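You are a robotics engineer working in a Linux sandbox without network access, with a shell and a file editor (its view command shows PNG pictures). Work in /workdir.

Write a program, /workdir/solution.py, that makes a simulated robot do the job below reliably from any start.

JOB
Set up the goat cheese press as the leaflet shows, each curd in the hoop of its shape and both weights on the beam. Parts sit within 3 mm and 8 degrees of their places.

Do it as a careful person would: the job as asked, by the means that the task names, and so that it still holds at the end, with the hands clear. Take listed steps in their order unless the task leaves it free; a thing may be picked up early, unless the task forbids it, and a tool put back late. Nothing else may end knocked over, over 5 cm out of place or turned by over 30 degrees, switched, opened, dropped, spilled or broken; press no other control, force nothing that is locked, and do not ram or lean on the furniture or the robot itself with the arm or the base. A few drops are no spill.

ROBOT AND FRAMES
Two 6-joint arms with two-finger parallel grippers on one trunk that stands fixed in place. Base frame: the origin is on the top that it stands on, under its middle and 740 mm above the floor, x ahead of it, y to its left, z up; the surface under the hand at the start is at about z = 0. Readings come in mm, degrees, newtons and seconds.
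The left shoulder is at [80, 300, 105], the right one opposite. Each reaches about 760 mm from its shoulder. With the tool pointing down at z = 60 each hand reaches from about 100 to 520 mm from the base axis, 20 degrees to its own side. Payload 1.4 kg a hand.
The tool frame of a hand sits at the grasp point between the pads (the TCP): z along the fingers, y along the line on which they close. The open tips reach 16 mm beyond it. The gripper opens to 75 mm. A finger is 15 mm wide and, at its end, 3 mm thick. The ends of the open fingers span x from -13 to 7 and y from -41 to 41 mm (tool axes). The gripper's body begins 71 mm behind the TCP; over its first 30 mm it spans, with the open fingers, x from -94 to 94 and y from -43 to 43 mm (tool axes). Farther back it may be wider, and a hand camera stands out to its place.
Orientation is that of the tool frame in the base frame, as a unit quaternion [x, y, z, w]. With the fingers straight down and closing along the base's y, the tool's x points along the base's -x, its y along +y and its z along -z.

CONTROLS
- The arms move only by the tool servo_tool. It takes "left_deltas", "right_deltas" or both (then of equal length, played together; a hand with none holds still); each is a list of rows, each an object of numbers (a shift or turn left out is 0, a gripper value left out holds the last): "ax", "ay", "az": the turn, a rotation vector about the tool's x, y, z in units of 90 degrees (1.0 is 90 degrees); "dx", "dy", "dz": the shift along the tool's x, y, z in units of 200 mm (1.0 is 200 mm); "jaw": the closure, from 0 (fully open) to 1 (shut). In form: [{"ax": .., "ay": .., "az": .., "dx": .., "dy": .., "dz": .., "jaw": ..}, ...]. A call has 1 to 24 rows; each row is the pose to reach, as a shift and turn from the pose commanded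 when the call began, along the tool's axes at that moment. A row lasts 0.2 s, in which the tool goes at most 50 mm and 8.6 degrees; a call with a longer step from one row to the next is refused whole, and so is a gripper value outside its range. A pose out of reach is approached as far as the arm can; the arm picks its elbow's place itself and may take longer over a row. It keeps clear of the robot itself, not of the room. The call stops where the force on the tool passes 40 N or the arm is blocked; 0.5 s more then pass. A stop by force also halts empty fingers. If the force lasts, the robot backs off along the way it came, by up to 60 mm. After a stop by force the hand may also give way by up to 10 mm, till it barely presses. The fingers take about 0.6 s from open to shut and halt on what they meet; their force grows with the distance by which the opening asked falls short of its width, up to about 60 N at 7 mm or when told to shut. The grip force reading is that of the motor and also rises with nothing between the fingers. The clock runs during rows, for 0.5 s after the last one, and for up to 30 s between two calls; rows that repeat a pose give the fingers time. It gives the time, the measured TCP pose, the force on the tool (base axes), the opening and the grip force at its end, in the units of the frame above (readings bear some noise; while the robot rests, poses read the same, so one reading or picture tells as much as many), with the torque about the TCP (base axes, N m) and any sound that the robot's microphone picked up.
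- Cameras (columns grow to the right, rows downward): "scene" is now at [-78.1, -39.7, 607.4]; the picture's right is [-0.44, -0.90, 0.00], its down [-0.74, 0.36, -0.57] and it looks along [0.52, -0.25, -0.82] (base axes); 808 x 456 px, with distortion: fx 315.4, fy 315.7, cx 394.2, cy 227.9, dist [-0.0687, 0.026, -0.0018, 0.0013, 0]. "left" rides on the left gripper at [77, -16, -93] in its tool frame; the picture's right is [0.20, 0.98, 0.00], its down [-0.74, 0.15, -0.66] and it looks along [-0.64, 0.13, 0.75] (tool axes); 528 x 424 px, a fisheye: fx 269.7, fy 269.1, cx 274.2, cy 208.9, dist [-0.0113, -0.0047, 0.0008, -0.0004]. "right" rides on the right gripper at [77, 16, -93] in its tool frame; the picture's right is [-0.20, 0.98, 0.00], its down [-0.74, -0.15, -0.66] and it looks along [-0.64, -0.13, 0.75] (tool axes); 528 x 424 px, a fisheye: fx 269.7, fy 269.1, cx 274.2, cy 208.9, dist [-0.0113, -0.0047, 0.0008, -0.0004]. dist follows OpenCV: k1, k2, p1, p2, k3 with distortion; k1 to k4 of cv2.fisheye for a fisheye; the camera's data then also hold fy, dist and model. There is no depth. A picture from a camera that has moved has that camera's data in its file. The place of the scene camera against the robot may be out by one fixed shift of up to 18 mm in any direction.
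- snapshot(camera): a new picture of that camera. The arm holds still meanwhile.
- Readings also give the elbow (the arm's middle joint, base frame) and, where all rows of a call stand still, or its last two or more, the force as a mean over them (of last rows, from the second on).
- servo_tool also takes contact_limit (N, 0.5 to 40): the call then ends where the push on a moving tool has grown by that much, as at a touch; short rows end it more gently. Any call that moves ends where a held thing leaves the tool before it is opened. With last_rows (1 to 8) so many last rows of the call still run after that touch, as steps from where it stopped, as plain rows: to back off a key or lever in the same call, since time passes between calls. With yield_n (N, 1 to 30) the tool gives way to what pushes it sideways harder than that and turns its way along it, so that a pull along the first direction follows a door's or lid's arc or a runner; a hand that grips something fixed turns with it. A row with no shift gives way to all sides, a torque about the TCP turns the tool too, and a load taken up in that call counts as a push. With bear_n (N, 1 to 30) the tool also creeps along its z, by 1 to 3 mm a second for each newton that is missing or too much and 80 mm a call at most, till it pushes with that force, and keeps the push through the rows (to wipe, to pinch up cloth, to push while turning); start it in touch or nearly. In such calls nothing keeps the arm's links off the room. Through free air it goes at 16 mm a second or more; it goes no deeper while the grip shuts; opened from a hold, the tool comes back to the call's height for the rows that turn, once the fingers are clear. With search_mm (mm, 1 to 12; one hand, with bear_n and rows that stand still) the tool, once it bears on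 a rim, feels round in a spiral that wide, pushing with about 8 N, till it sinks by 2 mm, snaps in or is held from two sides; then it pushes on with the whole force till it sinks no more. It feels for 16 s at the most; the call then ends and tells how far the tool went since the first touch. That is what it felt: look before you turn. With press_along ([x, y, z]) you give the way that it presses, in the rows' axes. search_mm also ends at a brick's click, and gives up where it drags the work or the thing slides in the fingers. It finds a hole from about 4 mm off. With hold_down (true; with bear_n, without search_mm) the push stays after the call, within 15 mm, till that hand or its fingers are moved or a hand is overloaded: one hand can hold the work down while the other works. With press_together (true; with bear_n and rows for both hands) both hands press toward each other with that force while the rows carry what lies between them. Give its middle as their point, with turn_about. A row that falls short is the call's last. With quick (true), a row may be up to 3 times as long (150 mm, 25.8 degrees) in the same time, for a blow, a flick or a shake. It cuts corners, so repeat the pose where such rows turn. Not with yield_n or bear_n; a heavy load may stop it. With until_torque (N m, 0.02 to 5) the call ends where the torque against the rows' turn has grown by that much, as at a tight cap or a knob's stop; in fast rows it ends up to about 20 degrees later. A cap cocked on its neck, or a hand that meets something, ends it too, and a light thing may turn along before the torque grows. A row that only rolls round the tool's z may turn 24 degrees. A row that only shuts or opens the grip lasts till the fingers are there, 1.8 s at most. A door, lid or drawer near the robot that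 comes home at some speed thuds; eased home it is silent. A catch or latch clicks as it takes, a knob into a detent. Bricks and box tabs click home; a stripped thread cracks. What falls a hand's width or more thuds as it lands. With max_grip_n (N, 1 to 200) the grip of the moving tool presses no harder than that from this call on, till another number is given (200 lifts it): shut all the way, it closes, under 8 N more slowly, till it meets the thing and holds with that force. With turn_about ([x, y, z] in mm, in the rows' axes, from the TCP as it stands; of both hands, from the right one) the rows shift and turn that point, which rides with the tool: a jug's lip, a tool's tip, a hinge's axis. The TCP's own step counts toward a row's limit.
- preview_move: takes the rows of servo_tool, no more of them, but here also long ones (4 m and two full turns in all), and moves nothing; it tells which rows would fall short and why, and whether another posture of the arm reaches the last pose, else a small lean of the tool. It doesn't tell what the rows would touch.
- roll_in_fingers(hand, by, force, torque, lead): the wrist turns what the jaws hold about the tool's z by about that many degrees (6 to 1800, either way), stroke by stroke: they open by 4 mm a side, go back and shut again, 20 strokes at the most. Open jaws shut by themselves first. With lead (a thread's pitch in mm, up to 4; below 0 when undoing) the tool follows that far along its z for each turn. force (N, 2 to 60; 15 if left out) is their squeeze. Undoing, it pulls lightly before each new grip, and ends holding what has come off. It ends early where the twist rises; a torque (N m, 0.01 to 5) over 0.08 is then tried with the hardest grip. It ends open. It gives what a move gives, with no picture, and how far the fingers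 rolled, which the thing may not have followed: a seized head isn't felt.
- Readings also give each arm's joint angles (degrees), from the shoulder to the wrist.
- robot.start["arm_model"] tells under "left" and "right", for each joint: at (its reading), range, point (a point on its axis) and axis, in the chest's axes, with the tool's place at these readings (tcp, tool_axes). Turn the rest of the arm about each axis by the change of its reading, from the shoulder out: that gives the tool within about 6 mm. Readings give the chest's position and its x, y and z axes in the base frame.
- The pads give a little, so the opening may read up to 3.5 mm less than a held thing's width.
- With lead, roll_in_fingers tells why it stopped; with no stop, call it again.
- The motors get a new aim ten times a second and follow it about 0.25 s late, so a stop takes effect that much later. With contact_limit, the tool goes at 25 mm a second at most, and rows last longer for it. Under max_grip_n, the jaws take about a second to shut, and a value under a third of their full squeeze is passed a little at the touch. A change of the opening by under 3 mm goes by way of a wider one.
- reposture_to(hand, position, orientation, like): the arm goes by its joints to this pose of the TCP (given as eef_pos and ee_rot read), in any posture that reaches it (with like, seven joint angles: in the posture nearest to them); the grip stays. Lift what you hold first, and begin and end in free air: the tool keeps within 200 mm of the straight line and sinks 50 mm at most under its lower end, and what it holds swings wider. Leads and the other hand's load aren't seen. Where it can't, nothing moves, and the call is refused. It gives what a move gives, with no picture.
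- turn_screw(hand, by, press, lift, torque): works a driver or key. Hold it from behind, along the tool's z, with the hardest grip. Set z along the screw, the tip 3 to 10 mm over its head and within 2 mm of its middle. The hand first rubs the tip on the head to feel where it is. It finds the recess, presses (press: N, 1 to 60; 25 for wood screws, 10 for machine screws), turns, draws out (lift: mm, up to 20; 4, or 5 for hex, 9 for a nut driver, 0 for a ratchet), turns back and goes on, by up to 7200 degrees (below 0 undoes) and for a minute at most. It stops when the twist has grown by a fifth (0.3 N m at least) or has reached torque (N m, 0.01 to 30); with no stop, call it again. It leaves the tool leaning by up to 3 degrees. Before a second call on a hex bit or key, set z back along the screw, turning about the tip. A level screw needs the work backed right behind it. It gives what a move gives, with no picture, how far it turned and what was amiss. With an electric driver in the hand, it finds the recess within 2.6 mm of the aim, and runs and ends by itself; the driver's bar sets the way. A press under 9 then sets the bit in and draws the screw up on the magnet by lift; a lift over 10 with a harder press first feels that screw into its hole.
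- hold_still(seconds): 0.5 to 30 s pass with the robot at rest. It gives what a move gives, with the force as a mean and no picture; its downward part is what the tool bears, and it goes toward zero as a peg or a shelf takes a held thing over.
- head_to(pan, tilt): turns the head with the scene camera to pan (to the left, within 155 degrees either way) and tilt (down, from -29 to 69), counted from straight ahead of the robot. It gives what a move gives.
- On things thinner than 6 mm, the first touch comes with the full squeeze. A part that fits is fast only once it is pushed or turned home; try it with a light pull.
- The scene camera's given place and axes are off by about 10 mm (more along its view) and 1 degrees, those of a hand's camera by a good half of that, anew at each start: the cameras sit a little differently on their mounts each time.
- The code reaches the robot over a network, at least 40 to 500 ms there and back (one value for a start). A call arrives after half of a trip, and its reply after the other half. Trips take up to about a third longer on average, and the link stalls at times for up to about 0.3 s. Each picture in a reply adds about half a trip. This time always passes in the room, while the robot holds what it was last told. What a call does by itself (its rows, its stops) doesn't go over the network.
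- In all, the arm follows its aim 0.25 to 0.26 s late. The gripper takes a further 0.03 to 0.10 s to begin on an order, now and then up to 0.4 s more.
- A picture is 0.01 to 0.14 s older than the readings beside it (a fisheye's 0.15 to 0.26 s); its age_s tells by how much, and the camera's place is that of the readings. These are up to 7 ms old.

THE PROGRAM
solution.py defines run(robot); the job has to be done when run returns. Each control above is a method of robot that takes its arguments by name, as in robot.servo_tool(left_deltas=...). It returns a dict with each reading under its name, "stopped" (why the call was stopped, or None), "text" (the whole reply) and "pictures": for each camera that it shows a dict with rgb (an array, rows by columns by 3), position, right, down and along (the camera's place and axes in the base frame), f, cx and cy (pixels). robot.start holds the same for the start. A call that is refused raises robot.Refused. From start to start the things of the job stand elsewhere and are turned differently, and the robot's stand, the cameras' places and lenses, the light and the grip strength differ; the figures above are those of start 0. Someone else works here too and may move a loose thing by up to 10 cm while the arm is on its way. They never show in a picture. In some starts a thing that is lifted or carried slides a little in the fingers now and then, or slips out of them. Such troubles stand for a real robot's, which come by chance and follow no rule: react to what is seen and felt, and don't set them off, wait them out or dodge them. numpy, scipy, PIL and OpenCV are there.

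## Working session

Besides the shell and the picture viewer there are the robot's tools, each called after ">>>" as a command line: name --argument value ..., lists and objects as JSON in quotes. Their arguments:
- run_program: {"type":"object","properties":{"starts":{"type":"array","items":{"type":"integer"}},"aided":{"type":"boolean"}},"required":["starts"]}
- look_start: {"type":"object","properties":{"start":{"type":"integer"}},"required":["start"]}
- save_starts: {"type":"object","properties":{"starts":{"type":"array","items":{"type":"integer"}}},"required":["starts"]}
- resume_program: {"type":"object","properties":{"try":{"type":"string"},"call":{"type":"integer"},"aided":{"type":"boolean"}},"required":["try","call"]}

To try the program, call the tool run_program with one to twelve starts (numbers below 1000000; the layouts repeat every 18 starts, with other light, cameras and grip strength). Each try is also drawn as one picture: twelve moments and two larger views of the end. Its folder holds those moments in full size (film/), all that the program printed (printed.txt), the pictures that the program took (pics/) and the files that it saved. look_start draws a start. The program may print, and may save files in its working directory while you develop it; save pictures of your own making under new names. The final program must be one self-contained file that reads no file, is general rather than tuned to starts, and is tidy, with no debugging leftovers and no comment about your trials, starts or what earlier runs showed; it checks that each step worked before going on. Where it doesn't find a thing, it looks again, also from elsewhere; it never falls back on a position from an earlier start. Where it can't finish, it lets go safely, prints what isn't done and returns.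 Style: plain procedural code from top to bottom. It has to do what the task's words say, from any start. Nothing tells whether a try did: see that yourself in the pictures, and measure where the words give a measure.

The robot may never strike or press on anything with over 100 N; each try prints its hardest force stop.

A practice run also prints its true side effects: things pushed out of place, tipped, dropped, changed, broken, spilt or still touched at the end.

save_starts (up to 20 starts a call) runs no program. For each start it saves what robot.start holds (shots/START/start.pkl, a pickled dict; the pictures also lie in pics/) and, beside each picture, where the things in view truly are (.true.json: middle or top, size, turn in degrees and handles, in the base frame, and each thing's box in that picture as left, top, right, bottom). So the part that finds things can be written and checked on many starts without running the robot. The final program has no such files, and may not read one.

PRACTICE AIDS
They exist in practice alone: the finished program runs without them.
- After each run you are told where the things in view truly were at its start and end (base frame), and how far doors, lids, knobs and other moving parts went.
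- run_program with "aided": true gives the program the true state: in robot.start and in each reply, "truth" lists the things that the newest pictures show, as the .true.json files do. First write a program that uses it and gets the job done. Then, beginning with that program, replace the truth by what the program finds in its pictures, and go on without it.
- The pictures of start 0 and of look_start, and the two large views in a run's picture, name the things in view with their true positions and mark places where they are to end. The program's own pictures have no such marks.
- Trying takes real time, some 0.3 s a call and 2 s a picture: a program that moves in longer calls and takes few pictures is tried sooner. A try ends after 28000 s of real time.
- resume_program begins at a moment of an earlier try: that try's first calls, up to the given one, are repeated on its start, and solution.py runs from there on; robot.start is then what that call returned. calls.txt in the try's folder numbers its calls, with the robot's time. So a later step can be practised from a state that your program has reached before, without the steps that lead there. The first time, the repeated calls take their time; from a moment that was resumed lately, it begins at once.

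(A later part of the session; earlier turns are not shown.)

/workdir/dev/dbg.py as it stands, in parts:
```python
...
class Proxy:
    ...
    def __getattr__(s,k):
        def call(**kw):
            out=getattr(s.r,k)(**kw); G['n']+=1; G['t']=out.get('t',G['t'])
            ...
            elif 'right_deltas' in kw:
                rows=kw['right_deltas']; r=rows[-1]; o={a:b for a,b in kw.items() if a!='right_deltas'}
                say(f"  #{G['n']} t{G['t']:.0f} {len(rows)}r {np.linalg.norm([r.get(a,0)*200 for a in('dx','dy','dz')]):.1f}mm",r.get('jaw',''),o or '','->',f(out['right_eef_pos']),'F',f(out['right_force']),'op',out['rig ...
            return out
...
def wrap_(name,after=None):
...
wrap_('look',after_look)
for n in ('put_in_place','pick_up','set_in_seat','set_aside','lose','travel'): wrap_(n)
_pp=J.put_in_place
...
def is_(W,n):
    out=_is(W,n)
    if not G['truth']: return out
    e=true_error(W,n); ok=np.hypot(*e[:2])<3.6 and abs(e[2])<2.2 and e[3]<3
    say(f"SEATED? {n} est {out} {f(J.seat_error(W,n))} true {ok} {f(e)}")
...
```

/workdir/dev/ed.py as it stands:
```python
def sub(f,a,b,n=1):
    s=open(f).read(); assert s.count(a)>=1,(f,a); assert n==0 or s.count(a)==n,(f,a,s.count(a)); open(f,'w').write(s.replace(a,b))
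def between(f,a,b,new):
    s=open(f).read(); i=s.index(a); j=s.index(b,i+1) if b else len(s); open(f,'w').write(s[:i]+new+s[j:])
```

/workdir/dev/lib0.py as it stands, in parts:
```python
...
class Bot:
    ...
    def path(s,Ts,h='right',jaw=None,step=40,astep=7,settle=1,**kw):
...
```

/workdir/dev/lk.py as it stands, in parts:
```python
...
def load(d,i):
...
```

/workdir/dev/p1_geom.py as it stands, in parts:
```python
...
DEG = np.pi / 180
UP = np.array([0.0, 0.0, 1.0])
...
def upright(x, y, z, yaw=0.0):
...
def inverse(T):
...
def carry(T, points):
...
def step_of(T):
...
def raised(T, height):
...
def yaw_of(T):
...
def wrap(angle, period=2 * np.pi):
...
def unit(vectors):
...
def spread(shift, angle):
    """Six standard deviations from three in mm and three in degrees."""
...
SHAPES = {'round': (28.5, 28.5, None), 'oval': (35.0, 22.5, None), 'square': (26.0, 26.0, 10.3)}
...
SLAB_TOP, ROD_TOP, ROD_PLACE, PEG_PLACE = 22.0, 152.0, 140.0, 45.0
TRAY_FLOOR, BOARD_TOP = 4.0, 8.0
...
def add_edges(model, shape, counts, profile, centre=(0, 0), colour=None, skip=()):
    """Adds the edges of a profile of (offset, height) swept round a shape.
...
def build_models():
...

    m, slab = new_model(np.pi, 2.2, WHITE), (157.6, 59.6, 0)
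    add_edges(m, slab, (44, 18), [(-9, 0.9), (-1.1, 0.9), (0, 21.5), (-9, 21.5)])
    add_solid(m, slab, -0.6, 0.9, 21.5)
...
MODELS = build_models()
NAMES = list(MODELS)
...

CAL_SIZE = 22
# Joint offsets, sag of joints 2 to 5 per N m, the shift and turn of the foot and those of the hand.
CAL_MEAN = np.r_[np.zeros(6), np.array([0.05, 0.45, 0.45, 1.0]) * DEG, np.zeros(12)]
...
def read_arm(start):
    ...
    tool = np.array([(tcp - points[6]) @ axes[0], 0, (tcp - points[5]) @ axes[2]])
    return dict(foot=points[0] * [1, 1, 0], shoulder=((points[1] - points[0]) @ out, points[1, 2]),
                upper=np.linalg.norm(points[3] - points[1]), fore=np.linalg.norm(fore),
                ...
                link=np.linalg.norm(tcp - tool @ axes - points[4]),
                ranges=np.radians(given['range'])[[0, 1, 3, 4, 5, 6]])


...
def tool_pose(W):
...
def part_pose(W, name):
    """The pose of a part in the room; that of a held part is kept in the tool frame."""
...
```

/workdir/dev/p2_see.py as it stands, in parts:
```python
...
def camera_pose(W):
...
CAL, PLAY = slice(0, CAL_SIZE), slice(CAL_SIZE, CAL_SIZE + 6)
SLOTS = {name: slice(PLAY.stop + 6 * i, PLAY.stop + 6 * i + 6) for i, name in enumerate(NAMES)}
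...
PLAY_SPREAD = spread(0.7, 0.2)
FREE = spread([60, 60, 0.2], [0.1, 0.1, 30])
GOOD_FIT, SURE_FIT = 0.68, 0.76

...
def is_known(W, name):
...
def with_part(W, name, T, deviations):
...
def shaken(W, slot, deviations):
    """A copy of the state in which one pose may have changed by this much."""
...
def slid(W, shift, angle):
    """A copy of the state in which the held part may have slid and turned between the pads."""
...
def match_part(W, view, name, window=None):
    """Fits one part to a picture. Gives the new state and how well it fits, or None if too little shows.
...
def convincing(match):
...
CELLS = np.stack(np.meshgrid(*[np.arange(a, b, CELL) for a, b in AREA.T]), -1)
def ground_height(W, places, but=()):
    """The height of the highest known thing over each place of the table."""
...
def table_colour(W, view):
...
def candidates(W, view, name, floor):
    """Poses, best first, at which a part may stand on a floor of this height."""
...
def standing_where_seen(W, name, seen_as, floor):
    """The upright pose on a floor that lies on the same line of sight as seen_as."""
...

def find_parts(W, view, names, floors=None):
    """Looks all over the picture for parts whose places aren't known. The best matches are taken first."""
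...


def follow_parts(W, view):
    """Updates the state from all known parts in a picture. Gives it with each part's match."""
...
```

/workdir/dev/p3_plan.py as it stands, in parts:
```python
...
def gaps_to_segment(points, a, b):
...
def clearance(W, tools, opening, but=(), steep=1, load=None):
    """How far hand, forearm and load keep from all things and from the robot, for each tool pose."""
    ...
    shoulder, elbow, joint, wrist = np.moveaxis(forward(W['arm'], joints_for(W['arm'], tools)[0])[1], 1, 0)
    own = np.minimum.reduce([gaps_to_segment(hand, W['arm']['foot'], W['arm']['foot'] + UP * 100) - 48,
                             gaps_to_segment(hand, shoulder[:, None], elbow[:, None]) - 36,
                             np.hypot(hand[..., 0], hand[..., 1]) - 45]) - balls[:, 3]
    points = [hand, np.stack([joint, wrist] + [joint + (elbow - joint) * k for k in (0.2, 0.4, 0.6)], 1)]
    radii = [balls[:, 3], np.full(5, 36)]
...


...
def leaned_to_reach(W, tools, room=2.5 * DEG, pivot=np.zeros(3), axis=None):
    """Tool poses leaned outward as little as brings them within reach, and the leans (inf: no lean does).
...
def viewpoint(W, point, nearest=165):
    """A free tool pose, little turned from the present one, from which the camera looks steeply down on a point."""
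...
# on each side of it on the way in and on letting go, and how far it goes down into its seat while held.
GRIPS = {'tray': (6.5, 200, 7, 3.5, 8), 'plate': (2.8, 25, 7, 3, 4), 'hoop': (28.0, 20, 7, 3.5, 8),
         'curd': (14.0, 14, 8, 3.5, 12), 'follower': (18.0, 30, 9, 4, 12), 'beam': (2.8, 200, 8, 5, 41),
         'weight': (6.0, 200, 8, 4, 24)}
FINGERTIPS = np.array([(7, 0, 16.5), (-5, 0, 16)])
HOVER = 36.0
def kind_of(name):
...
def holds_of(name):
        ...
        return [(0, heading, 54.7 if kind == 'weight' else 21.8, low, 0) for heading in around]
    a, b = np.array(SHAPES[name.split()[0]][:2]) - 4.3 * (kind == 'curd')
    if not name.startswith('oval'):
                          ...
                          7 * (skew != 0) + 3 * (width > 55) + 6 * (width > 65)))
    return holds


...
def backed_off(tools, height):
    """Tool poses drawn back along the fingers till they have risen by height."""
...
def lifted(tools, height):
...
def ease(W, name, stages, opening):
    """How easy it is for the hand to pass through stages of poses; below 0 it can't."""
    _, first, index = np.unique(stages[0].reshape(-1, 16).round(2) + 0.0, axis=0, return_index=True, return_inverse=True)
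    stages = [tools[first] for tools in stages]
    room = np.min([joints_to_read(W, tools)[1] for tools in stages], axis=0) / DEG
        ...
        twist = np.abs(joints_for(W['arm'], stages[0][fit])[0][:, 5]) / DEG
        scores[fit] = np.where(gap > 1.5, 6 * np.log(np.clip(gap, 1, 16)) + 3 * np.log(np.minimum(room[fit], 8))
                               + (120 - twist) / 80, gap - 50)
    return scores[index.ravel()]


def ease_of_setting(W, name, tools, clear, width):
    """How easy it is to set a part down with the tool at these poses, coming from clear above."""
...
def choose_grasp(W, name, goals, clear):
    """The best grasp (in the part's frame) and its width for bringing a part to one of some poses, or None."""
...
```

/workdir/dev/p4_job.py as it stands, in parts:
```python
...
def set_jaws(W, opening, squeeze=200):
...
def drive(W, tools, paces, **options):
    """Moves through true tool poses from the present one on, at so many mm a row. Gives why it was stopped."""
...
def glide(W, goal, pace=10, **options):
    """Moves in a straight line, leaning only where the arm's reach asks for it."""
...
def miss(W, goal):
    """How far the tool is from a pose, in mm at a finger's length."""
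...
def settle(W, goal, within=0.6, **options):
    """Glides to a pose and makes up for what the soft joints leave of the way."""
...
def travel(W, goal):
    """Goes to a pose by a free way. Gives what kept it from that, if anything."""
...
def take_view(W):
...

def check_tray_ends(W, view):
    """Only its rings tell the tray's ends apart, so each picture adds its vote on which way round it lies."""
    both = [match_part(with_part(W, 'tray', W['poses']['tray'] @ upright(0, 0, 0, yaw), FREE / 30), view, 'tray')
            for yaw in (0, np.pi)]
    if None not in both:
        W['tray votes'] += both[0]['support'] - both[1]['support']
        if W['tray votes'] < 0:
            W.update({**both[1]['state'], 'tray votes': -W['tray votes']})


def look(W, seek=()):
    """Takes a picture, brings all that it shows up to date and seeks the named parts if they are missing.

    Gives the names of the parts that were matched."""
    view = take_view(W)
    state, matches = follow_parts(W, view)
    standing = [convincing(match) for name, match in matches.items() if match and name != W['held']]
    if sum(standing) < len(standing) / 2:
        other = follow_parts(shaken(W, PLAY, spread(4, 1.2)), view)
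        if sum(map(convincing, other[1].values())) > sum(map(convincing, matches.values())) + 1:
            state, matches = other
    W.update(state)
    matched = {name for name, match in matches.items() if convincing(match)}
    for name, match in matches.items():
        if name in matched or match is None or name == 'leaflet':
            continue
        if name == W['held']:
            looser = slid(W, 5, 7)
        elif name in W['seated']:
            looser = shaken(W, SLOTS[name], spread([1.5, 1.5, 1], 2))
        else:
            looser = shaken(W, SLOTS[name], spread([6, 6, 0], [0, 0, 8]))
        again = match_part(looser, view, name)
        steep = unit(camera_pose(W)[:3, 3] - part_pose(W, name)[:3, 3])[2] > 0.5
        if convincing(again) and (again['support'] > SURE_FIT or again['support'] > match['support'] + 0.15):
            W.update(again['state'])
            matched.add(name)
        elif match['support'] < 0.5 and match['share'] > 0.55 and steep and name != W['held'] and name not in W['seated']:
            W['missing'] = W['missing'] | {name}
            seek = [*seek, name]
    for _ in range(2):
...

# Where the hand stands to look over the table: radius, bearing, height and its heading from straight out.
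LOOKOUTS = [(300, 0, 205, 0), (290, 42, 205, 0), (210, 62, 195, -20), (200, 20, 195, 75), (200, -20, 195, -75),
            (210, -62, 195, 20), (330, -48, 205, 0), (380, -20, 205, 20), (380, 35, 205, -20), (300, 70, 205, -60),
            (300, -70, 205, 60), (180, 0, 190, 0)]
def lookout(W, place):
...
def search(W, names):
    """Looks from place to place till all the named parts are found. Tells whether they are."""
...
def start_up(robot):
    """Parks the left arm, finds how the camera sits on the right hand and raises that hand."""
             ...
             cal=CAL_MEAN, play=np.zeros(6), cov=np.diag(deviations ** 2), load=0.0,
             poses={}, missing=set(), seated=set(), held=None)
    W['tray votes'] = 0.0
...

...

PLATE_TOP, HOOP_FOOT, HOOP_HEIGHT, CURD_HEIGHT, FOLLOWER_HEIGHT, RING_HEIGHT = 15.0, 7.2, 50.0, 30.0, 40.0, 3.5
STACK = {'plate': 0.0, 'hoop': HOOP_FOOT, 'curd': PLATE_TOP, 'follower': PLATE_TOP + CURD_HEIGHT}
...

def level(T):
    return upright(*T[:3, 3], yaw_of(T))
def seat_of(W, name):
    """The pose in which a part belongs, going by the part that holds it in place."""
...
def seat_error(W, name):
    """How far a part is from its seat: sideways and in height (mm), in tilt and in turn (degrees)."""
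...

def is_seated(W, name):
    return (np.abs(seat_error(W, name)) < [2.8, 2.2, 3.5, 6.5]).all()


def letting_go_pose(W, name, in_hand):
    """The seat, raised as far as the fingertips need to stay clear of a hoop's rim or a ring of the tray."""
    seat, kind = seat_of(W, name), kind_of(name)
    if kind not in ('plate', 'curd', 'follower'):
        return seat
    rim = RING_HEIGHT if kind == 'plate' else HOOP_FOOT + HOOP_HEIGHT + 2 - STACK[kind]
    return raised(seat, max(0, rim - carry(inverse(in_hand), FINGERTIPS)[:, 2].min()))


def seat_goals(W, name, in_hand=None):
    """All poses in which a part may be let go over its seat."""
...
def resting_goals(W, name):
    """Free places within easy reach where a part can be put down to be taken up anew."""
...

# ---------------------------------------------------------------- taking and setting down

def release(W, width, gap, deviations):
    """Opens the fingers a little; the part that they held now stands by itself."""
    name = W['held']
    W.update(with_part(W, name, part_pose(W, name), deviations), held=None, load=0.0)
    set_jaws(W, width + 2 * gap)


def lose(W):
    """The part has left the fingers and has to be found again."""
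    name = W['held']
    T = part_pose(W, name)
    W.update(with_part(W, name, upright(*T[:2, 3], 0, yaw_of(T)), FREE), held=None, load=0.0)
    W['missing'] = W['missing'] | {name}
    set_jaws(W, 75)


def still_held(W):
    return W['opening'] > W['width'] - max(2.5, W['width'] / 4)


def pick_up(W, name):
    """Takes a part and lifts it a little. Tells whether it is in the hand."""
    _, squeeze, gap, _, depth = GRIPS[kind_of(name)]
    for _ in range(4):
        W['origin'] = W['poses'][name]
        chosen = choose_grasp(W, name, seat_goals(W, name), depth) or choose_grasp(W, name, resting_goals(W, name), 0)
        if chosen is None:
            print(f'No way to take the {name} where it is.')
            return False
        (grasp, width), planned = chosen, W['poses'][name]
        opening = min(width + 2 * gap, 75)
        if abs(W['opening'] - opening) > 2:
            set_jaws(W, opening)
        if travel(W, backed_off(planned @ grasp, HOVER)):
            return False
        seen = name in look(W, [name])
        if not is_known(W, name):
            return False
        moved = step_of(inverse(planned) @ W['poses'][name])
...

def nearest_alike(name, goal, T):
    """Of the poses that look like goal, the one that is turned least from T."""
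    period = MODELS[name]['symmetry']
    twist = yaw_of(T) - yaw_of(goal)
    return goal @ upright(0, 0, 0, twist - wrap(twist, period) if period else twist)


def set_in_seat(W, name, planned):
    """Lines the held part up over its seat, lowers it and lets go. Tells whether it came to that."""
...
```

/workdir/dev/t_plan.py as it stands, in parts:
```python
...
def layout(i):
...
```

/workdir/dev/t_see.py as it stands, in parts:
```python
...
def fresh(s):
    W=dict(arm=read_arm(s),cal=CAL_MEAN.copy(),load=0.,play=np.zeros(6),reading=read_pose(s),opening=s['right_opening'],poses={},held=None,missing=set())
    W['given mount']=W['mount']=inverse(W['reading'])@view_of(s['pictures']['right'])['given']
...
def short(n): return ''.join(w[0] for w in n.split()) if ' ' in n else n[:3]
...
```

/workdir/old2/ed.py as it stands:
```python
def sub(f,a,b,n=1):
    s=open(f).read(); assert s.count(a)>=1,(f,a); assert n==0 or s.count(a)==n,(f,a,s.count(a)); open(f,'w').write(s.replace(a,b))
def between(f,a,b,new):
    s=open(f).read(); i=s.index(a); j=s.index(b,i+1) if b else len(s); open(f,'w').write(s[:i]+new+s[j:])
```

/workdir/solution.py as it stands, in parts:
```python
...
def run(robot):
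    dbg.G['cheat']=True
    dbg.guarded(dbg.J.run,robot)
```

```bash
cd /workdir; cat > /tmp/q.py <<'E'
import sys; sys.path.insert(0,'/workdir/dev')
import os; os.chdir('/workdir/dev')
from lk import *
from p3_plan import *
np.set_printoptions(precision=1,suppress=True,linewidth=170)
obs,X,pri,g=pickle.load(open('ba3.pkl','rb'))
for k,T in X.items():
    if len(k)==4 and k[2]=='held':
        o=[o for o in obs if o['key']==k]; L=load(*o[0]['cam']); W=L['post']; ih=W['mount']@T; tips=carry(inverse(ih),FINGERTIPS)
        print(k[0][2:],short(k[1]),'tip',tips[:,2].min().round(1),'plan',GRIPS[kind_of(k[1])][0],'pinch',carry(inverse(ih),PINCH[None])[0][:2],'tilt',round(np.arccos(-ih[2,2])/DEG),'ekf-ba',(W['poses'][k[1]][:3,3]-ih[:3,3]),'op',W['opening'], 'mount',W['mount'][:3,3] if k[1]=='tray' else '')
E
python3 /tmp/q.py
```

```text
8_start2 tra tip 6.4 plan 6.5 pinch [ -0.7 -48.6] tilt 1 ekf-ba [-0.1  0.1 -1.1] op 2.7 mount [ 81.   19.6 -87.6]
8_start2 sp tip 2.4 plan 2.8 pinch [-0.2 -0.1] tilt 30 ekf-ba [-0.3  0.2 -0.3] op 51.0 mount 
8_start2 rp tip 2.8 plan 2.8 pinch [0.7 1.4] tilt 30 ekf-ba [-0.6 -0.1  0.1] op 55.9 mount 
8_start2 rp tip 6.0 plan 2.8 pinch [ 3.2 -0.4] tilt 41 ekf-ba [-1.  -0.9  1. ] op 52.3 mount 
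8_start2 op tip 7.1 plan 2.8 pinch [-0.4 -0.6] tilt 2 ekf-ba [-0.4 -0.1 -0.1] op 61.5 mount 
8_start2 sh tip 28.6 plan 28.0 pinch [-0.   0.4] tilt 5 ekf-ba [-0.4 -0.1 -0.6] op 51.7 mount 
8_start2 rh tip 26.9 plan 28.0 pinch [ 0.1 -0.7] tilt 0 ekf-ba [-0.7  0.2  0.6] op 56.4 mount 
8_start2 oh tip 28.6 plan 28.0 pinch [ 0.7 -0.1] tilt 0 ekf-ba [-0.8  0.2 -1.2] op 44.2 mount 
8_start2 sc tip 13.9 plan 14.0 pinch [0.5 0.1] tilt 19 ekf-ba [-0.3  0.   0. ] op 43.1 mount 
8_start2 rc tip 14.9 plan 14.0 pinch [ 1.6 -1.5] tilt 30 ekf-ba [-0.6 -0.   0.2] op 47.4 mount 
8_start2 oc tip 13.6 plan 14.0 pinch [-0.1  0.8] tilt 46 ekf-ba [-0.3 -0.   0.2] op 60.8 mount 
8_start2 sf tip 15.4 plan 18.0 pinch [ 0.8 -0.2] tilt 17 ekf-ba [ 1.1  0.  -0.1] op 21.0 mount 
8_start2 rf tip 17.9 plan 18.0 pinch [0.2 0.5] tilt 1 ekf-ba [0.3 0.1 0.3] op 20.7 mount 
8_start2 of tip 16.1 plan 18.0 pinch [-0.3  0.1] tilt 1 ekf-ba [-0.1 -0.   0.9] op 20.9 mount 
8_start2 bea tip 2.5 plan 2.8 pinch [0.9 0.1] tilt 0 ekf-ba [-0.1  0.   0.2] op 47.6 mount 
8_start2 fw tip 5.3 plan 6.0 pinch [0.7 0.1] tilt 15 ekf-ba [ 0.1  0.1 -0. ] op 54.4 mount 
8_start2 sw tip 4.7 plan 6.0 pinch [-0.3 -0.1] tilt 29 ekf-ba [ 0.2  0.1 -0.2] op 54.7 mount 
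8_start4 tra tip 6.6 plan 6.5 pinch [ -0.2 -48.4] tilt 0 ekf-ba [-0.1 -0.1 -1. ] op 2.3 mount [ 81.1  20.5 -92.2]
8_start4 sp tip 2.3 plan 2.8 pinch [0.1 1.3] tilt 30 ekf-ba [-0.5 -0.1  0.2] op 50.8 mount 
8_start4 rp tip 2.0 plan 2.8 pinch [-1.2 -0.2] tilt 19 ekf-ba [-0.1 -0.   0.4] op 55.0 mount 
8_start4 op tip 7.7 plan 2.8 pinch [-0.1  0.3] tilt 2 ekf-ba [-0.6 -0.2  0.2] op 61.0 mount 
8_start4 sh tip 27.9 plan 28.0 pinch [-0.2 -0.1] tilt 5 ekf-ba [-0.7 -0.2 -0.5] op 51.8 mount 
8_start4 rh tip 27.4 plan 28.0 pinch [-0.2  0.2] tilt 0 ekf-ba [ 0.1 -0.  -0.8] op 56.3 mount 
8_start4 oh tip 27.0 plan 28.0 pinch [0.3 0.1] tilt 0 ekf-ba [ 0.5 -0.1  1.3] op 44.3 mount 
8_start4 sc tip 13.2 plan 14.0 pinch [ 0.6 -0.1] tilt 25 ekf-ba [-0.6 -0.1  0.3] op 43.1 mount 
8_start4 rc tip 15.5 plan 14.0 pinch [ 0.3 -1.9] tilt 30 ekf-ba [-0.4 -0.1 -0.1] op 47.7 mount 
8_start4 sf tip 16.8 plan 18.0 pinch [-0.5  0.3] tilt 17 ekf-ba [ 1.2  0.  -0.2] op 20.9 mount 
8_start4 rf tip 17.1 plan 18.0 pinch [-0.2 -0.6] tilt 3 ekf-ba [0.3 0.  0.5] op 21.3 mount 
8_start4 of tip 16.2 plan 18.0 pinch [-0.4 -1.6] tilt 1 ekf-ba [ 0.9  0.1 -0.3] op 21.1 mount 
8_start4 bea tip 2.6 plan 2.8 pinch [ 0.5 -0.1] tilt 0 ekf-ba [-0.1 -0.   0.3] op 47.7 mount 
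8_start4 fw tip 5.4 plan 6.0 pinch [1.2 1.1] tilt 24 ekf-ba [-0.  -0.   0.1] op 53.7 mount 
8_start4 sw tip 4.3 plan 6.0 pinch [-0.3  0. ] tilt 14 ekf-ba [ 0.4  0.  -0.3] op 54.9 mount 
8_start0 tra tip 5.4 plan 6.5 pinch [  0.  -48.5] tilt 0 ekf-ba [-0.2 -0.  -0.9] op 2.2 mount [ 72.6  13.9 -96.4]
8_start0 sp tip 3.3 plan 2.8 pinch [-0.1  1.7] tilt 31 ekf-ba [-0.5 -0.   0.4] op 51.1 mount 
8_start0 rp tip 1.3 plan 2.8 pinch [1.3 0.9] tilt 35 ekf-ba [-0.3  0.1 -0. ] op 55.5 mount 
7_start2 tra tip 6.5 plan 6.5 pinch [ -0.7 -48.6] tilt 0 ekf-ba [-0.6  0.  -0.8] op 2.3 mount [ 81.   19.6 -87.6]
7_start2 sp tip 2.5 plan 2.8 pinch [-0.1 -0.7] tilt 35 ekf-ba [-0.3  0.  -0.4] op 50.8 mount 
7_start0 tra tip 5.0 plan 6.5 pinch [ -0.8 -48.5] tilt 0 ekf-ba [-0.3 -0.1 -0.5] op 2.5 mount [ 72.6  13.9 -96.4]
7_start0 sp tip 2.1 plan 2.8 pinch [-0.2  0.1] tilt 31 ekf-ba [-0.5  0.1  0.6] op 50.8 mount 
7_start1 tra tip 6.5 plan 6.5 pinch [ -1.  -48.4] tilt 1 ekf-ba [-0.3 -0.1 -0.9] op 2.4 mount [ 72.2  14.2 -91.9]
7_start1 sp tip 2.1 plan 2.8 pinch [-0.1  1.2] tilt 26 ekf-ba [-0.5  0.1  0.3] op 51.0 mount 
```

```bash
cd /workdir/dev; python3 - <<'E'
from ed import *
f='p1_geom.py'
sub(f,"add_edges(m, slab, (44, 18),","add_edges(m, slab, (76, 24),")
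sub(f,"    return dict(foot=points[0] * [1, 1, 0],","    ranges = np.radians(given['range'])[[0, 1, 3, 4, 5, 6]]\n    ranges[2, 1] = min(ranges[2, 1], TIGHTEST_ELBOW)\n    return dict(foot=points[0] * [1, 1, 0],")
sub(f,""",
                ranges=np.radians(given['range'])[[0, 1, 3, 4, 5, 6]])""",", ranges=ranges)")
sub(f,"CAL_SIZE = 22\n","TIGHTEST_ELBOW = 155 * DEG\nCAL_SIZE = 22\n")
f='p3_plan.py'
between(f,"    own = np.minimum.reduce","    points = [hand,",'''    own = np.minimum.reduce([gaps_to_segment(hand, W['arm']['foot'], W['arm']['foot'] + UP * 40) - 84,
                             gaps_to_segment(hand, shoulder[:, None], elbow[:, None]) - 50,
                             np.hypot(hand[..., 0], hand[..., 1]) - 60]) - balls[:, 3]
''')
sub(f,"'plate': (2.8, 25, 7, 3, 4)","'plate': (7.6, 30, 7, 3.5, 4.5)")
sub(f,"'follower': (18.0, 30, 9, 4, 12)","'follower': (19.0, 30, 9, 4, 12)")
between(f,"    a, b = np.array(SHAPES[name.split()[0]][:2])","    return holds",'''    a, b = np.array(SHAPES[name.split()[0]][:2]) - {'plate': 3.8, 'hoop': 0, 'curd': 4.4}[kind]
    if not name.startswith('oval'):
        return [(0, heading, 2 * a, low, 0) for heading in (around if name.startswith('round') else around[::6])]
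    holds = []
    for heading in around[::6]:
        for skew in (0, -18 * DEG, 18 * DEG):
            width = 2 * np.hypot(a * np.sin(heading + skew), b * np.cos(heading + skew))
            holds.append((0, heading + skew, round(width, 1), low, 7 * (skew != 0) + 3 * (width > 55) + 6 * (width > 65)))
''')
sub(f,'''        scores[fit] = np.where(gap > 1.5, 6 * np.log(np.clip(gap, 1, 16)) + 3 * np.log(np.minimum(room[fit], 8))
                               + (120 - twist) / 80, gap - 50)
''','''        merit = 6 * np.log(np.clip(gap, 1, 16)) + 3 * np.log(np.minimum(room[fit], 8)) + (120 - twist) / 80
        for failed in W['failed']:
            off = step_of(inverse(failed) @ stages[0][fit])
            merit *= np.where((np.linalg.norm(off[:, :3], axis=1) < 20) & (np.linalg.norm(off[:, 3:], axis=1) < 18 * DEG), 0.6, 1)
        scores[fit] = np.where(gap > 1.5, merit, gap - 50)
''')
sub(f,'''"""How easy it is for the hand to pass through stages of poses; below 0 it can't."""''','''"""How easy it is for the hand to pass through stages of poses; below 0 it can't.

    Poses like those at which something went wrong count less."""''')
f='p2_see.py'
between(f,"def find_parts","def follow_parts",'''def floors_for(W, name):
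    """The heights on which a part may stand: at first that of its store, later all round its last place."""
    if name not in W['poses']:
        return [0] if not name.endswith('curd') else [BOARD_TOP, 0] if is_known(W, 'board') else []
    places = CELLS[::3, ::3].reshape(-1, 2)
    places = places[np.linalg.norm(places - W['poses'][name][:2, 3], axis=1) < 110]
    heights, counts = np.unique(ground_height(W, places, [name]).round(), return_counts=True)
    return [0] + [height for height in heights[counts > 12] if height > 0 and (name != 'base' or height < 0)]


def find_parts(W, view, names):
    """Looks all over the picture for parts whose places aren't known. The best matches are taken first."""
    view['table'] = table_colour(W, view)
    found = []
    for name in names if view['table'] is not None else []:
        radius = MODELS[name]['radius']
        window = (max(3, radius / 12), 3, np.clip(300 / radius, 1.5, 8) * DEG)
        for floor in floors_for(W, name):
            for T in candidates(W, view, name, floor):
                for doubt in (FREE, LEANING) if name in W['dropped'] else (FREE,):
                    match = match_part(with_part(W, name, T, doubt), view, name, window)
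                    if convincing(match) and match['support'] > SURE_FIT and match['share'] > 0.55:
                        found.append((match['support'] - 0.04 * (doubt is LEANING), name, match['seen_as'], floor, doubt))
    for _, name, seen_as, floor, doubt in sorted(found, key=lambda entry: -entry[0]):
        T = standing_where_seen(W, name, seen_as, floor) if doubt is FREE else camera_pose(W) @ seen_as
        if not is_known(W, name) and ground_height(W, T[None, :2, 3])[0] < floor + 3:
            match = match_part(with_part(W, name, T, doubt), view, name, (1, 1, DEG))
            W = match['state'] if convincing(match) else W
    return W


''')
sub(f,"    return [0] + [height for height in heights[counts > 12] if height > 0 and (name != 'base' or height < 0)]","    return [0] if name == 'base' else sorted({0, *heights[counts > 12]})")
sub(f,"FREE = spread([60, 60, 0.2], [0.1, 0.1, 30])\n","FREE, LEANING = spread([60, 60, 0.2], [0.1, 0.1, 30]), spread([60, 60, 4], [7, 7, 30])\n")
f='p4_job.py'
between(f,"def check_tray_ends","# Where the hand stands",'''def check_tray_ends(W, view):
    """Only its rings tell the tray's ends apart, so each picture adds its vote on which way round it lies."""
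    both = [match_part(with_part(W, 'tray', W['poses']['tray'] @ upright(0, 0, 0, yaw), LEANING / 20), view, 'tray')
            for yaw in (0, np.pi)]
    if None not in both:
        W['tray votes'] += both[0]['support'] - both[1]['support']
        if W['tray votes'] < 0:
            W.update({**both[1]['state'], 'tray votes': -W['tray votes']})


def seek_parts(W, view, names):
    """Seeks missing parts, first where they were and then all over the picture. Gives those that it finds."""
    wanted = [name for name in NAMES if name in names and not is_known(W, name)]
    old = W['poses']
    for name in set(wanted) & set(old) - W['dropped']:
        match = match_part(with_part(W, name, old[name], spread([3, 3, 0.5], [0.5, 0.5, 3])), view, name)
        if convincing(match) and match['support'] > SURE_FIT and match['share'] > 0.4:
            W.update(match['state'])
    for _ in range(2):
        left = [name for name in wanted if not is_known(W, name)]
        W.update(find_parts(W, view, left) if left else {})
        if not any(is_known(W, name) for name in left):
            break
    found = {name for name in wanted if is_known(W, name)}
    if 'tray' in found:
        W['tray votes'] = 0.0
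    if 'base' in found and 'base' in old:
        shift = nearest_alike('base', W['poses']['base'], old['base']) @ inverse(old['base'])
        for name in W['seated']:
            W.update(with_part(W, name, shift @ old[name], spread([2, 2, 0.3], [0.3, 0.3, 2])))
    return found


def look(W, seek=()):
    """Takes a picture, brings all that it shows up to date and seeks the named parts if they are missing.

    Gives the names of the parts that were matched."""
    view = take_view(W)
    state, matches = follow_parts(W, view)
    standing = [convincing(match) for name, match in matches.items() if match and name != W['held']]
    if sum(standing) < len(standing) / 2:
        other = follow_parts(shaken(W, PLAY, spread(4, 1.2)), view)
        if sum(map(convincing, other[1].values())) > sum(map(convincing, matches.values())) + 1:
            state, matches = other
    W.update(state)
    matched = {name for name, match in matches.items() if convincing(match)}
    for name, match in matches.items():
        if name in matched or match is None or name == 'leaflet':
            continue
        if name == W['held']:
            looser = slid(W, 5, 7)
        elif name in W['seated']:
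            looser = shaken(W, SLOTS[name], spread([1.5, 1.5, 2], 3))
        else:
            looser = shaken(W, SLOTS[name], spread([6, 6, 0], [0, 0, 8]))
        again = match_part(looser, view, name)
        steep = unit(camera_pose(W)[:3, 3] - part_pose(W, name)[:3, 3])[2] > 0.5
        if convincing(again) and (again['support'] > SURE_FIT or again['support'] > match['support'] + 0.15):
            W.update(again['state'])
            matched.add(name)
        elif match['support'] < 0.5 and match['share'] > 0.55 and steep and name not in W['seated'] | {W['held']}:
            W['missing'] = W['missing'] | {name}
            seek = [*seek, name]
    matched |= seek_parts(W, view, seek)
    if 'tray' in matched - W['seated'] - {W['held']}:
        check_tray_ends(W, view)
    return matched


''')
sub(f,"poses={}, missing=set(), seated=set(), held=None)","poses={}, missing=set(), dropped=set(), seated=set(), failed=[], held=None)")
sub(f,"PLATE_TOP, HOOP_FOOT, HOOP_HEIGHT, CURD_HEIGHT, FOLLOWER_HEIGHT, RING_HEIGHT = 15.0, 7.2, 50.0, 30.0, 40.0, 3.5","PLATE_TOP, HOOP_FOOT, HOOP_HEIGHT, CURD_HEIGHT, FOLLOWER_HEIGHT = 15.0, 7.0, 50.0, 30.0, 40.0")
between(f,"def is_seated","def seat_goals",'''def is_seated(W, name):
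    limits = {'plate': (2.2, 2.2, 3.5, 6.5), 'curd': (3.2, 3.5, 7, 8)}.get(kind_of(name), (2.8, 2.2, 3, 6.5))
    return (np.abs(seat_error(W, name)) < limits).all()


def letting_go_pose(W, name, in_hand):
    """The seat; for a curd raised as far as the fingertips need to stay clear of the hoop's rim."""
    if kind_of(name) != 'curd':
        return seat_of(W, name)
    rim = HOOP_FOOT + HOOP_HEIGHT + 3 - STACK['curd']
    return raised(seat_of(W, name), rim - carry(inverse(in_hand), FINGERTIPS)[:, 2].min())


''')
between(f,"# ---------------------------------------------------------------- taking and setting down",None,'''# ---------------------------------------------------------------- taking and setting down

def release(W, gap, floor, deviations):
    """Opens the fingers a little; the part that they held now stands by itself on a floor."""
    name = W['held']
    T = part_pose(W, name)
    W.update(with_part(W, name, upright(*T[:2, 3], floor, yaw_of(T)), deviations), held=None, load=0.0)
    set_jaws(W, W['width'] + 2 * gap)


def lose(W):
    """The part has left the fingers and has to be found again."""
    name = W['held']
    release(W, 5, 0, FREE)
    W['missing'], W['dropped'] = W['missing'] | {name}, W['dropped'] | {name}


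def still_held(W):
    return W['opening'] > W['width'] - max(2.5, W['width'] / 4)


def hover_over(W, name):
    """Brings the open fingers over a part. Gives the grasp in the part's frame and its width, or None."""
    gap, depth = GRIPS[kind_of(name)][2::2]
    for _ in range(4):
        W['origin'] = planned = W['poses'][name]
        chosen = choose_grasp(W, name, seat_goals(W, name), depth) or choose_grasp(W, name, resting_goals(W, name), 0)
        if chosen is None:
            return None
        if abs(W['opening'] - min(chosen[1] + 2 * gap, 75)) > 2:
            set_jaws(W, chosen[1] + 2 * gap)
        stopped = travel(W, backed_off(planned @ chosen[0], HOVER))
        if stopped:
            W['failed'].append(planned @ chosen[0])
        look(W, [name])
        if not is_known(W, name):
            return None
        moved = step_of(inverse(planned) @ W['poses'][name])
        if MODELS[name]['symmetry'] == 0:
            W['poses'][name], moved[5] = W['poses'][name] @ upright(0, 0, 0, -moved[5]), 0
        if not stopped and np.linalg.norm(moved[:3]) < 9 and np.linalg.norm(moved[3:]) < 6 * DEG:
            return chosen
    return None


def close_on(W, name, grasp, width):
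    """Goes down round a part and shuts the fingers. Tells whether they hold it as planned.

    A plate is held by its boss: the fingers close in part above its flange and then come down on it."""
    squeeze, above = GRIPS[kind_of(name)][1], 3 * (kind_of(name) == 'plate')
    settle(W, backed_off(W['poses'][name] @ grasp, HOVER), 2.5)
    planned = W['poses'][name] @ grasp
    if glide(W, backed_off(planned, 3 + above), contact_limit=18):
        return False
    look(W, [name])
    goal = W['poses'][name] @ grasp
    if not is_known(W, name) or miss(W, goal) > 12 + above:
        return False
    if settle(W, lifted(goal, above), 0.7) or miss(W, lifted(goal, above)) > 3:
        return False
    if above:
        set_jaws(W, width + 4)
        glide(W, goal)
    in_hand = inverse(tool_pose(W)) @ W['poses'][name]
    opening = W['opening']
    set_jaws(W, 0, squeeze)
    if not max(width - 5, 1) < W['opening'] < width + 3:
        set_jaws(W, opening)
        W.update(shaken(W, SLOTS[name], spread([3, 3, 0], [0, 0, 6])))
        return False
    in_hand[1, 3] = inverse(grasp)[1, 3]
    W.update(with_part(W, name, in_hand, spread(0.3, [0.5, 0.5, 2])), held=name, load=MODELS[name]['mass'],
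             width=W['opening'])
    W.update(slid(W, 1.2, 2))
    return True


def pick_up(W, name):
    """Takes a part and lifts it a little. Tells whether it is in the hand."""
    chosen = hover_over(W, name)
    if chosen is None:
        return False
    if not close_on(W, name, *chosen):
        W['failed'].append(W['poses'][name] @ chosen[0])
        withdraw(W)
        return False
    W['dropped'] = W['dropped'] - {name}
    on_press = part_pose(W, name)[2, 3] > SLAB_TOP - 3
    glide(W, lifted(tool_pose(W), GRIPS[kind_of(name)][4] + 8) if on_press else backed_off(tool_pose(W), 14))
    look(W)
    return True


def tool_for(W, goal):
    """The tool pose that gives the held part a pose, leaned a little where that is out of reach."""
    in_hand = W['poses'][W['held']]
    axis = goal[:3, 0] if W['held'] == 'beam' else None
    return leaned_to_reach(W, (goal @ inverse(in_hand))[None], 1.0 * DEG, in_hand[:3, 3], axis)[0][0]


def over_seat(W, name, planned, height):
    return raised(nearest_alike(name, letting_go_pose(W, name, W['poses'][name]), planned), height)


def line_up(W, name, planned, height):
    """Looks and corrects till the held part hangs right over its seat. Tells whether both were seen so."""
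    W.update(slid(W, 1, 2))
    seen = set()
    for turns_left in range(5, -1, -1):
        seen |= look(W)
        goal = over_seat(W, name, planned, height)
        off = part_pose(W, name)[:3, 3] - goal[:3, 3]
        aside, away = np.hypot(*off[:2]), miss(W, tool_for(W, goal))
        if (aside < 0.6 and away < 1.5) or not turns_left:
            break
        if not still_held(W) or away > 45 or clearance(W, tool_for(W, goal)[None], W['opening'])[0] < 0:
            return False
        if aside > 5:
            settle(W, tool_for(W, raised(goal, max(off[2], 7))), 2)
        settle(W, tool_for(W, goal), 0.4)
    return aside < 2 and away < 5 and name in seen and bool(seen & (W['seated'] | {'base'}))


def set_in_seat(W, name):
    """Carries the held part to its seat, lowers it and lets go. Tells whether it came to that."""
    gap, depth = GRIPS[kind_of(name)][3:]
    goals = seat_goals(W, name, W['poses'][name])
    scores = ease_of_setting(W, name, goals @ inverse(W['poses'][name]), depth, W['width'])
    planned = goals[scores.argmax()]
    if scores.max() < 0:
        return False
    arrived = not travel(W, tool_for(W, raised(planned, depth + 10)))
    for _ in range(3 * arrived):
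        if not line_up(W, name, planned, depth + 3):
            break
        heights = np.linspace(depth + 3, -1, int(depth / 4) + 2)
        drive(W, np.array([tool_for(W, over_seat(W, name, planned, h)) for h in heights]), 5, contact_limit=18)
        W.update(shaken(W, PLAY, spread(1.5, 0.5)))
        look(W)
        if not still_held(W):
            break
        if part_pose(W, name)[2, 3] - over_seat(W, name, planned, 0)[2, 3] < 2.4:
            release(W, gap, seat_of(W, name)[2, 3], spread([1.2, 1.2, 0.3], [0.4, 0.4, 2]))
            return True
        glide(W, tool_for(W, over_seat(W, name, planned, depth + 8)))
    if still_held(W):
        W['failed'].append(planned @ inverse(W['poses'][name]))
    return False


def set_aside(W, name):
    """Puts the held part down on a free place, or where it is if there is no way to one."""
    goals = resting_goals(W, name)
    scores = ease_of_setting(W, name, goals @ inverse(W['poses'][name]), 8, W['width'])
    scores -= np.linalg.norm(goals[:, :2, 3] - W['arm']['foot'][:2], axis=1) / 60
    for goal in goals[np.argsort(-scores)[:12:2]]:
        if not still_held(W) or not travel(W, tool_for(W, raised(goal, 16))):
            break
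    else:
        goal = level(part_pose(W, name))
        goal[2, 3] = ground_height(W, goal[None, :2, 3])[0]
    look(W)
    if still_held(W):
        glide(W, tool_for(W, raised(goal, -0.5)), 5, contact_limit=18)
        release(W, GRIPS[kind_of(name)][2], goal[2, 3], FREE * [0.04, 0.04, 1, 1, 1, 0.2])


def withdraw(W):
    """Draws the open fingers back from a part."""
    tool = tool_pose(W)
    ways = [np.array([move(tool, height) for height in (10, 20, 30, 42)]) for move in (backed_off, lifted)]
    glide(W, max(ways, key=lambda way: clearance(W, leaned_to_reach(W, way)[0], W['opening'])[1:].min())[-1], 12)


def inspect(W, name):
    """Looks down on a part that should be in its seat, if need be twice, and tells whether it is."""
    W['seated'].add(name)
    seen = False
    for nearest in (165, 215):
        travel(W, viewpoint(W, carry(W['poses'][name], UP[None] * MODELS[name]['height'])[0], nearest))
        if name in look(W, ['base']):
            seen = True
            if is_seated(W, name):
                return True
        W.update(shaken(W, SLOTS[name], spread([1.5, 1.5, 1.5], 2)))
    W['seated'].remove(name)
    if not seen:
        W['missing'], W['dropped'] = W['missing'] | {name}, W['dropped'] | {name}
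    return False


def put_in_place(W, name):
    """Brings one part to its seat, trying again where it slips, is moved or sits wrongly."""
    for _ in range(8):
        if not search(W, [name]) or not search(W, ['base']):
            return False
        if is_seated(W, name) and inspect(W, name):
            return True
        if not is_known(W, name) or not pick_up(W, name):
            continue
        placed = still_held(W) and set_in_seat(W, name)
        if W['held'] and still_held(W):
            set_aside(W, name)
        if W['held']:
            lose(W)
        withdraw(W)
        if placed and inspect(W, name):
            return True
        look(W, [name])
    return False


STEPS = (['tray'] + [f'{shape} {kind}' for kind in STACK for shape in ('square', 'round', 'oval')]
         + ['beam', 'first weight', 'second weight'])


def run(robot):
    W = start_up(robot)
    search(W, NAMES)
    for i, name in enumerate(STEPS):
        if not put_in_place(W, name):
            print('Not done:', ', '.join(STEPS[i:]))
            break
    travel(W, lookout(W, LOOKOUTS[1]))
''')
sub(f,"def level(T):",'''def nearest_alike(name, goal, T):
    """Of the poses that look like goal, the one that is turned least from T."""
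    period = MODELS[name]['symmetry']
    twist = yaw_of(T) - yaw_of(goal)
    return goal @ upright(0, 0, 0, twist - wrap(twist, period) if period else twist)


def level(T):''')
f='dbg.py'
sub(f,"for n in ('put_in_place','pick_up','set_in_seat','set_aside','lose','travel'): wrap_(n)","for n in ('put_in_place','pick_up','set_in_seat','set_aside','lose','travel','close_on','line_up','inspect'): wrap_(n)")
sub(f,"    if not G['truth']: return out\n","    if not G['truth'] or n not in W['seated']: return out\n")
sub(f,"'STOP '+str(out['stopped'])","'STOP '+str(out['stopped'])[:150]")
sub(f,"*[l for l in","*[l[:260].replace('right hand out of reach, approached as far as the arm can','REACH') for l in")
E
sed -i "s/dbg.G\['cheat'\]=True/dbg.G['cheat']=False/" ../solution.py; cp ../solution.py stub.py; grep -n "failed\|missing=set" t_plan.py t_see.py | head; sed -i "s/held=None,missing=set())/held=None,missing=set(),dropped=set(),failed=[],seated=set())/" t_see.py; cat t_plan.py
```

```text
t_see.py:21:    W=dict(arm=read_arm(s),cal=CAL_MEAN.copy(),load=0.,play=np.zeros(6),reading=read_pose(s),opening=s['right_opening'],poses={},held=None,missing=set())
from t_see import *
from p3_plan import *
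def layout(i):
    s=pickle.load(open(f'../shots/{i}/start.pkl','rb')); W=fresh(s); th={}
    for f in glob.glob(f'../shots/{i}/pics/*.true.json'):
        for t in json.load(open(f))['things']: th[t['name'],tuple(t['centre'])]=t
    for n in NAMES:
        ts=[t for t in th.values() if t['name']==TN[n]]
        if 'weight' in n: ts=[t for t in ts if (t['centre'][1]>-200)==(n[0]=='f')]
        if ts and n!='leaflet': t=ts[0]; W['poses'][n]=upright(*t['centre'][:2],t['foot_top_z'][0],t['yaw']*DEG)
    W['poses']['leaflet']=upright(570,-128,0,-82*DEG)
    return W
SEAT={'plate':26,'hoop':33.2,'curd':41+29,'follower':71}
if __name__=='__main__':
  for i in eval(sys.argv[1]):
    W=layout(i); B=W['poses']['base']; out=f'{i}: '
    order=['tray']+[f'{s} {k}' for k in SEAT for s in ('square','round','oval')]+['beam','first weight','second weight']
    for n in order:
        k=kind_of(n)
        G=B@(upright(0,0,22) if k=='tray' else upright(0,0,111) if k=='beam' else upright(-45 if n[0]=='f' else 45,0,127) if k=='weight' else upright(RING_PLACES[n.split()[0]],0,SEAT[k]))
        if n in W['poses']:
            clear=GRIPS[k][4]; goals=turned_alike(n,G)[:1 if k=='tray' else 99]; t0=time.time(); g=choose_grasp(W,n,goals,clear)
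            if g is None: out+=f'{short(n)}:NONE(r{polar(W,W["poses"][n])[0]:.0f}) '
            else:
                P=W['poses'][n]@g[0]; e=ease_of_setting(W,n,goals@g[0],clear,g[1]); Q=(goals@g[0])[e.argmax()]
                c=clearance(W,np.array([P]),g[1]+2*GRIPS[k][2],[n],4)[0],clearance(W,np.array([Q]),g[1]+2*GRIPS[k][3],[n],4)[0]
                out+=f"{short(n)}:t{-polar(W,P)[4]/DEG:.0f},h{wrap(polar(W,Q)[3]+polar(W,Q)[1])/DEG:.0f},c{c[0]:.0f}/{c[1]:.0f}"
                if len(sys.argv)>2:
                    V={**W,'held':n,'poses':{**W['poses'],n:inverse(g[0])},'reading':forward(W['arm'],joints_to_read(W,backed_off(P,14))[0])[0]}
                    t0=time.time(); tools,gaps=plan_way(V,leaned_to_reach(V,lifted(Q,clear+8)[None],1.5*DEG)[0][0],g[1])
                    out+=',NOWAY' if tools is None else f",z{np.median(carry(tools,load_points(V))[...,2].min(1)):.0f},n{len(tools)},g{gaps.min():.0f}"
                    out+=f',{time.time()-t0:.0f}s' if time.time()-t0>1.5 else ''
                out+=' '
        W['poses'][n]=raised(G,-29 if k=='curd' else 0)
    print(out,flush=True)
```

```bash
cd /workdir/dev; python3 - <<'E'
from ed import *
sub('p4_job.py',"W['opening'])[0] < 0:","W['opening'])[0] < -3:")
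sub('t_plan.py',"W=layout(i); B=","W=layout(i); W['poses']['base'][:2,3]+=eval(os.environ.get('DB','(0,0)')); B=")
sub('t_plan.py',"from t_see import *","import os\nfrom t_see import *")
E
export OMP_NUM_THREADS=1; (python3 t_plan.py 'range(0,18)' > /tmp/a.txt &  (for db in "(-60,10)" "(-90,0)" "(-70,70)" "(-70,-70)"; do DB=$db python3 t_plan.py '[0]'; done > /tmp/b.txt); wait); grep -o "^[0-9]*:\|[a-z]*:NONE[^ ]*\|[a-z]*:[^ ]*c[0-3]/[^ ]*\|[a-z]*:[^ ]*/[0-3] " /tmp/a.txt | tr '\n' ' '; echo; head -2 /tmp/a.txt; cat /tmp/b.txt
```

```text
0: 1: 2: 3: 4: 5: oh:t5,h-77,c3/25 6: 7: 8: 9: 10: 11: 12: 13: 14: 15: 16: 17: 
0: tra:t-0,h84,c19/30 sp:t35,h-96,c19/19 rp:t-0,h-51,c17/14 op:t-0,h84,c30/18 sh:t-5,h84,c26/17 rh:t-0,h-36,c24/20 oh:t-0,h84,c50/26 sc:t15,h-6,c27/8 rc:t15,h9,c32/8 oc:t30,h-6,c43/9 sf:t25,h-21,c41/25 rf:t10,h24,c42/18 of:t-0,h-6,c41/30 bea:t-0,h84,c12/20 fw:t25,h9,c27/28 
1: tra:t-0,h95,c27/30 sp:t30,h-85,c17/14 rp:t-0,h-40,c26/14 op:t-0,h95,c30/18 sh:t-5,h95,c23/17 rh:t-0,h-25,c29/20 oh:t-0,h95,c38/26 sc:t20,h5,c27/8 rc:t30,h20,c30/9 oc:t40,h-13,c41/9 sf:t20,h-10,c41/24 rf:t5,h20,c42/20 of:t-0,h5,c42/30 bea:t-0,h95,c12/20 fw:t25,h20,c27/28 
0: tra:t-0,h84,c22/30 sp:t35,h-96,c26/19 rp:t-0,h-51,c17/14 op:t-0,h-6,c20/14 sh:t-5,h84,c36/17 rh:t-0,h-36,c24/20 oh:t-0,h84,c50/26 sc:t15,h-6,c27/8 rc:t25,h24,c36/9 oc:t30,h-6,c43/9 sf:t25,h-36,c41/23 rf:t10,h24,c42/18 of:t-0,h-6,c41/30 bea:t-0,h84,c12/20 fw:t25,h24,c27/28 
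0: tra:t-0,h-96,c27/30 sp:t35,h-96,c26/19 rp:t-0,h-51,c17/14 op:t-10,h84,c14/16 sh:t-5,h84,c36/17 rh:t-0,h-36,c17/20 oh:t-0,h84,c50/26 sc:t10,h-6,c27/7 rc:t15,h9,c32/8 oc:t25,h-24,c44/9 sf:t25,h-51,c41/22 rf:t10,h24,c42/18 of:t-0,h-6,c41/22 bea:t-0,h84,c12/20 fw:t25,h24,c27/17 
0: tra:t-0,h84,c22/29 sp:t-10,h-6,c21/10 rp:t-0,h-51,c2/14 op:t-0,h84,c30/18 sh:t-5,h84,c36/17 rh:t-0,h-36,c24/20 oh:t-0,h84,c42/26 sc:t15,h-6,c27/8 rc:t25,h39,c36/9 oc:t30,h-6,c43/9 sf:t25,h-21,c41/25 rf:t10,h24,c42/18 of:t-0,h24,c41/30 bea:t5,h84,c13/20 fw:t25,h39,c27/28 
0: tra:t-0,h84,c22/23 sp:t35,h-96,c26/19 rp:t-0,h-51,c17/14 op:NONE(r277) sh:t-5,h84,c36/17 rh:t-0,h-36,c21/20 oh:t-0,h-96,c50/21 sc:t15,h-6,c27/8 rc:t15,h9,c32/8 oc:t25,h-24,c44/8 sf:t25,h-36,c41/23 rf:t10,h9,c42/22 of:t-0,h-21,c41/30 bea:t-0,h-96,c12/20 fw:t25,h-6,c27/27 
```

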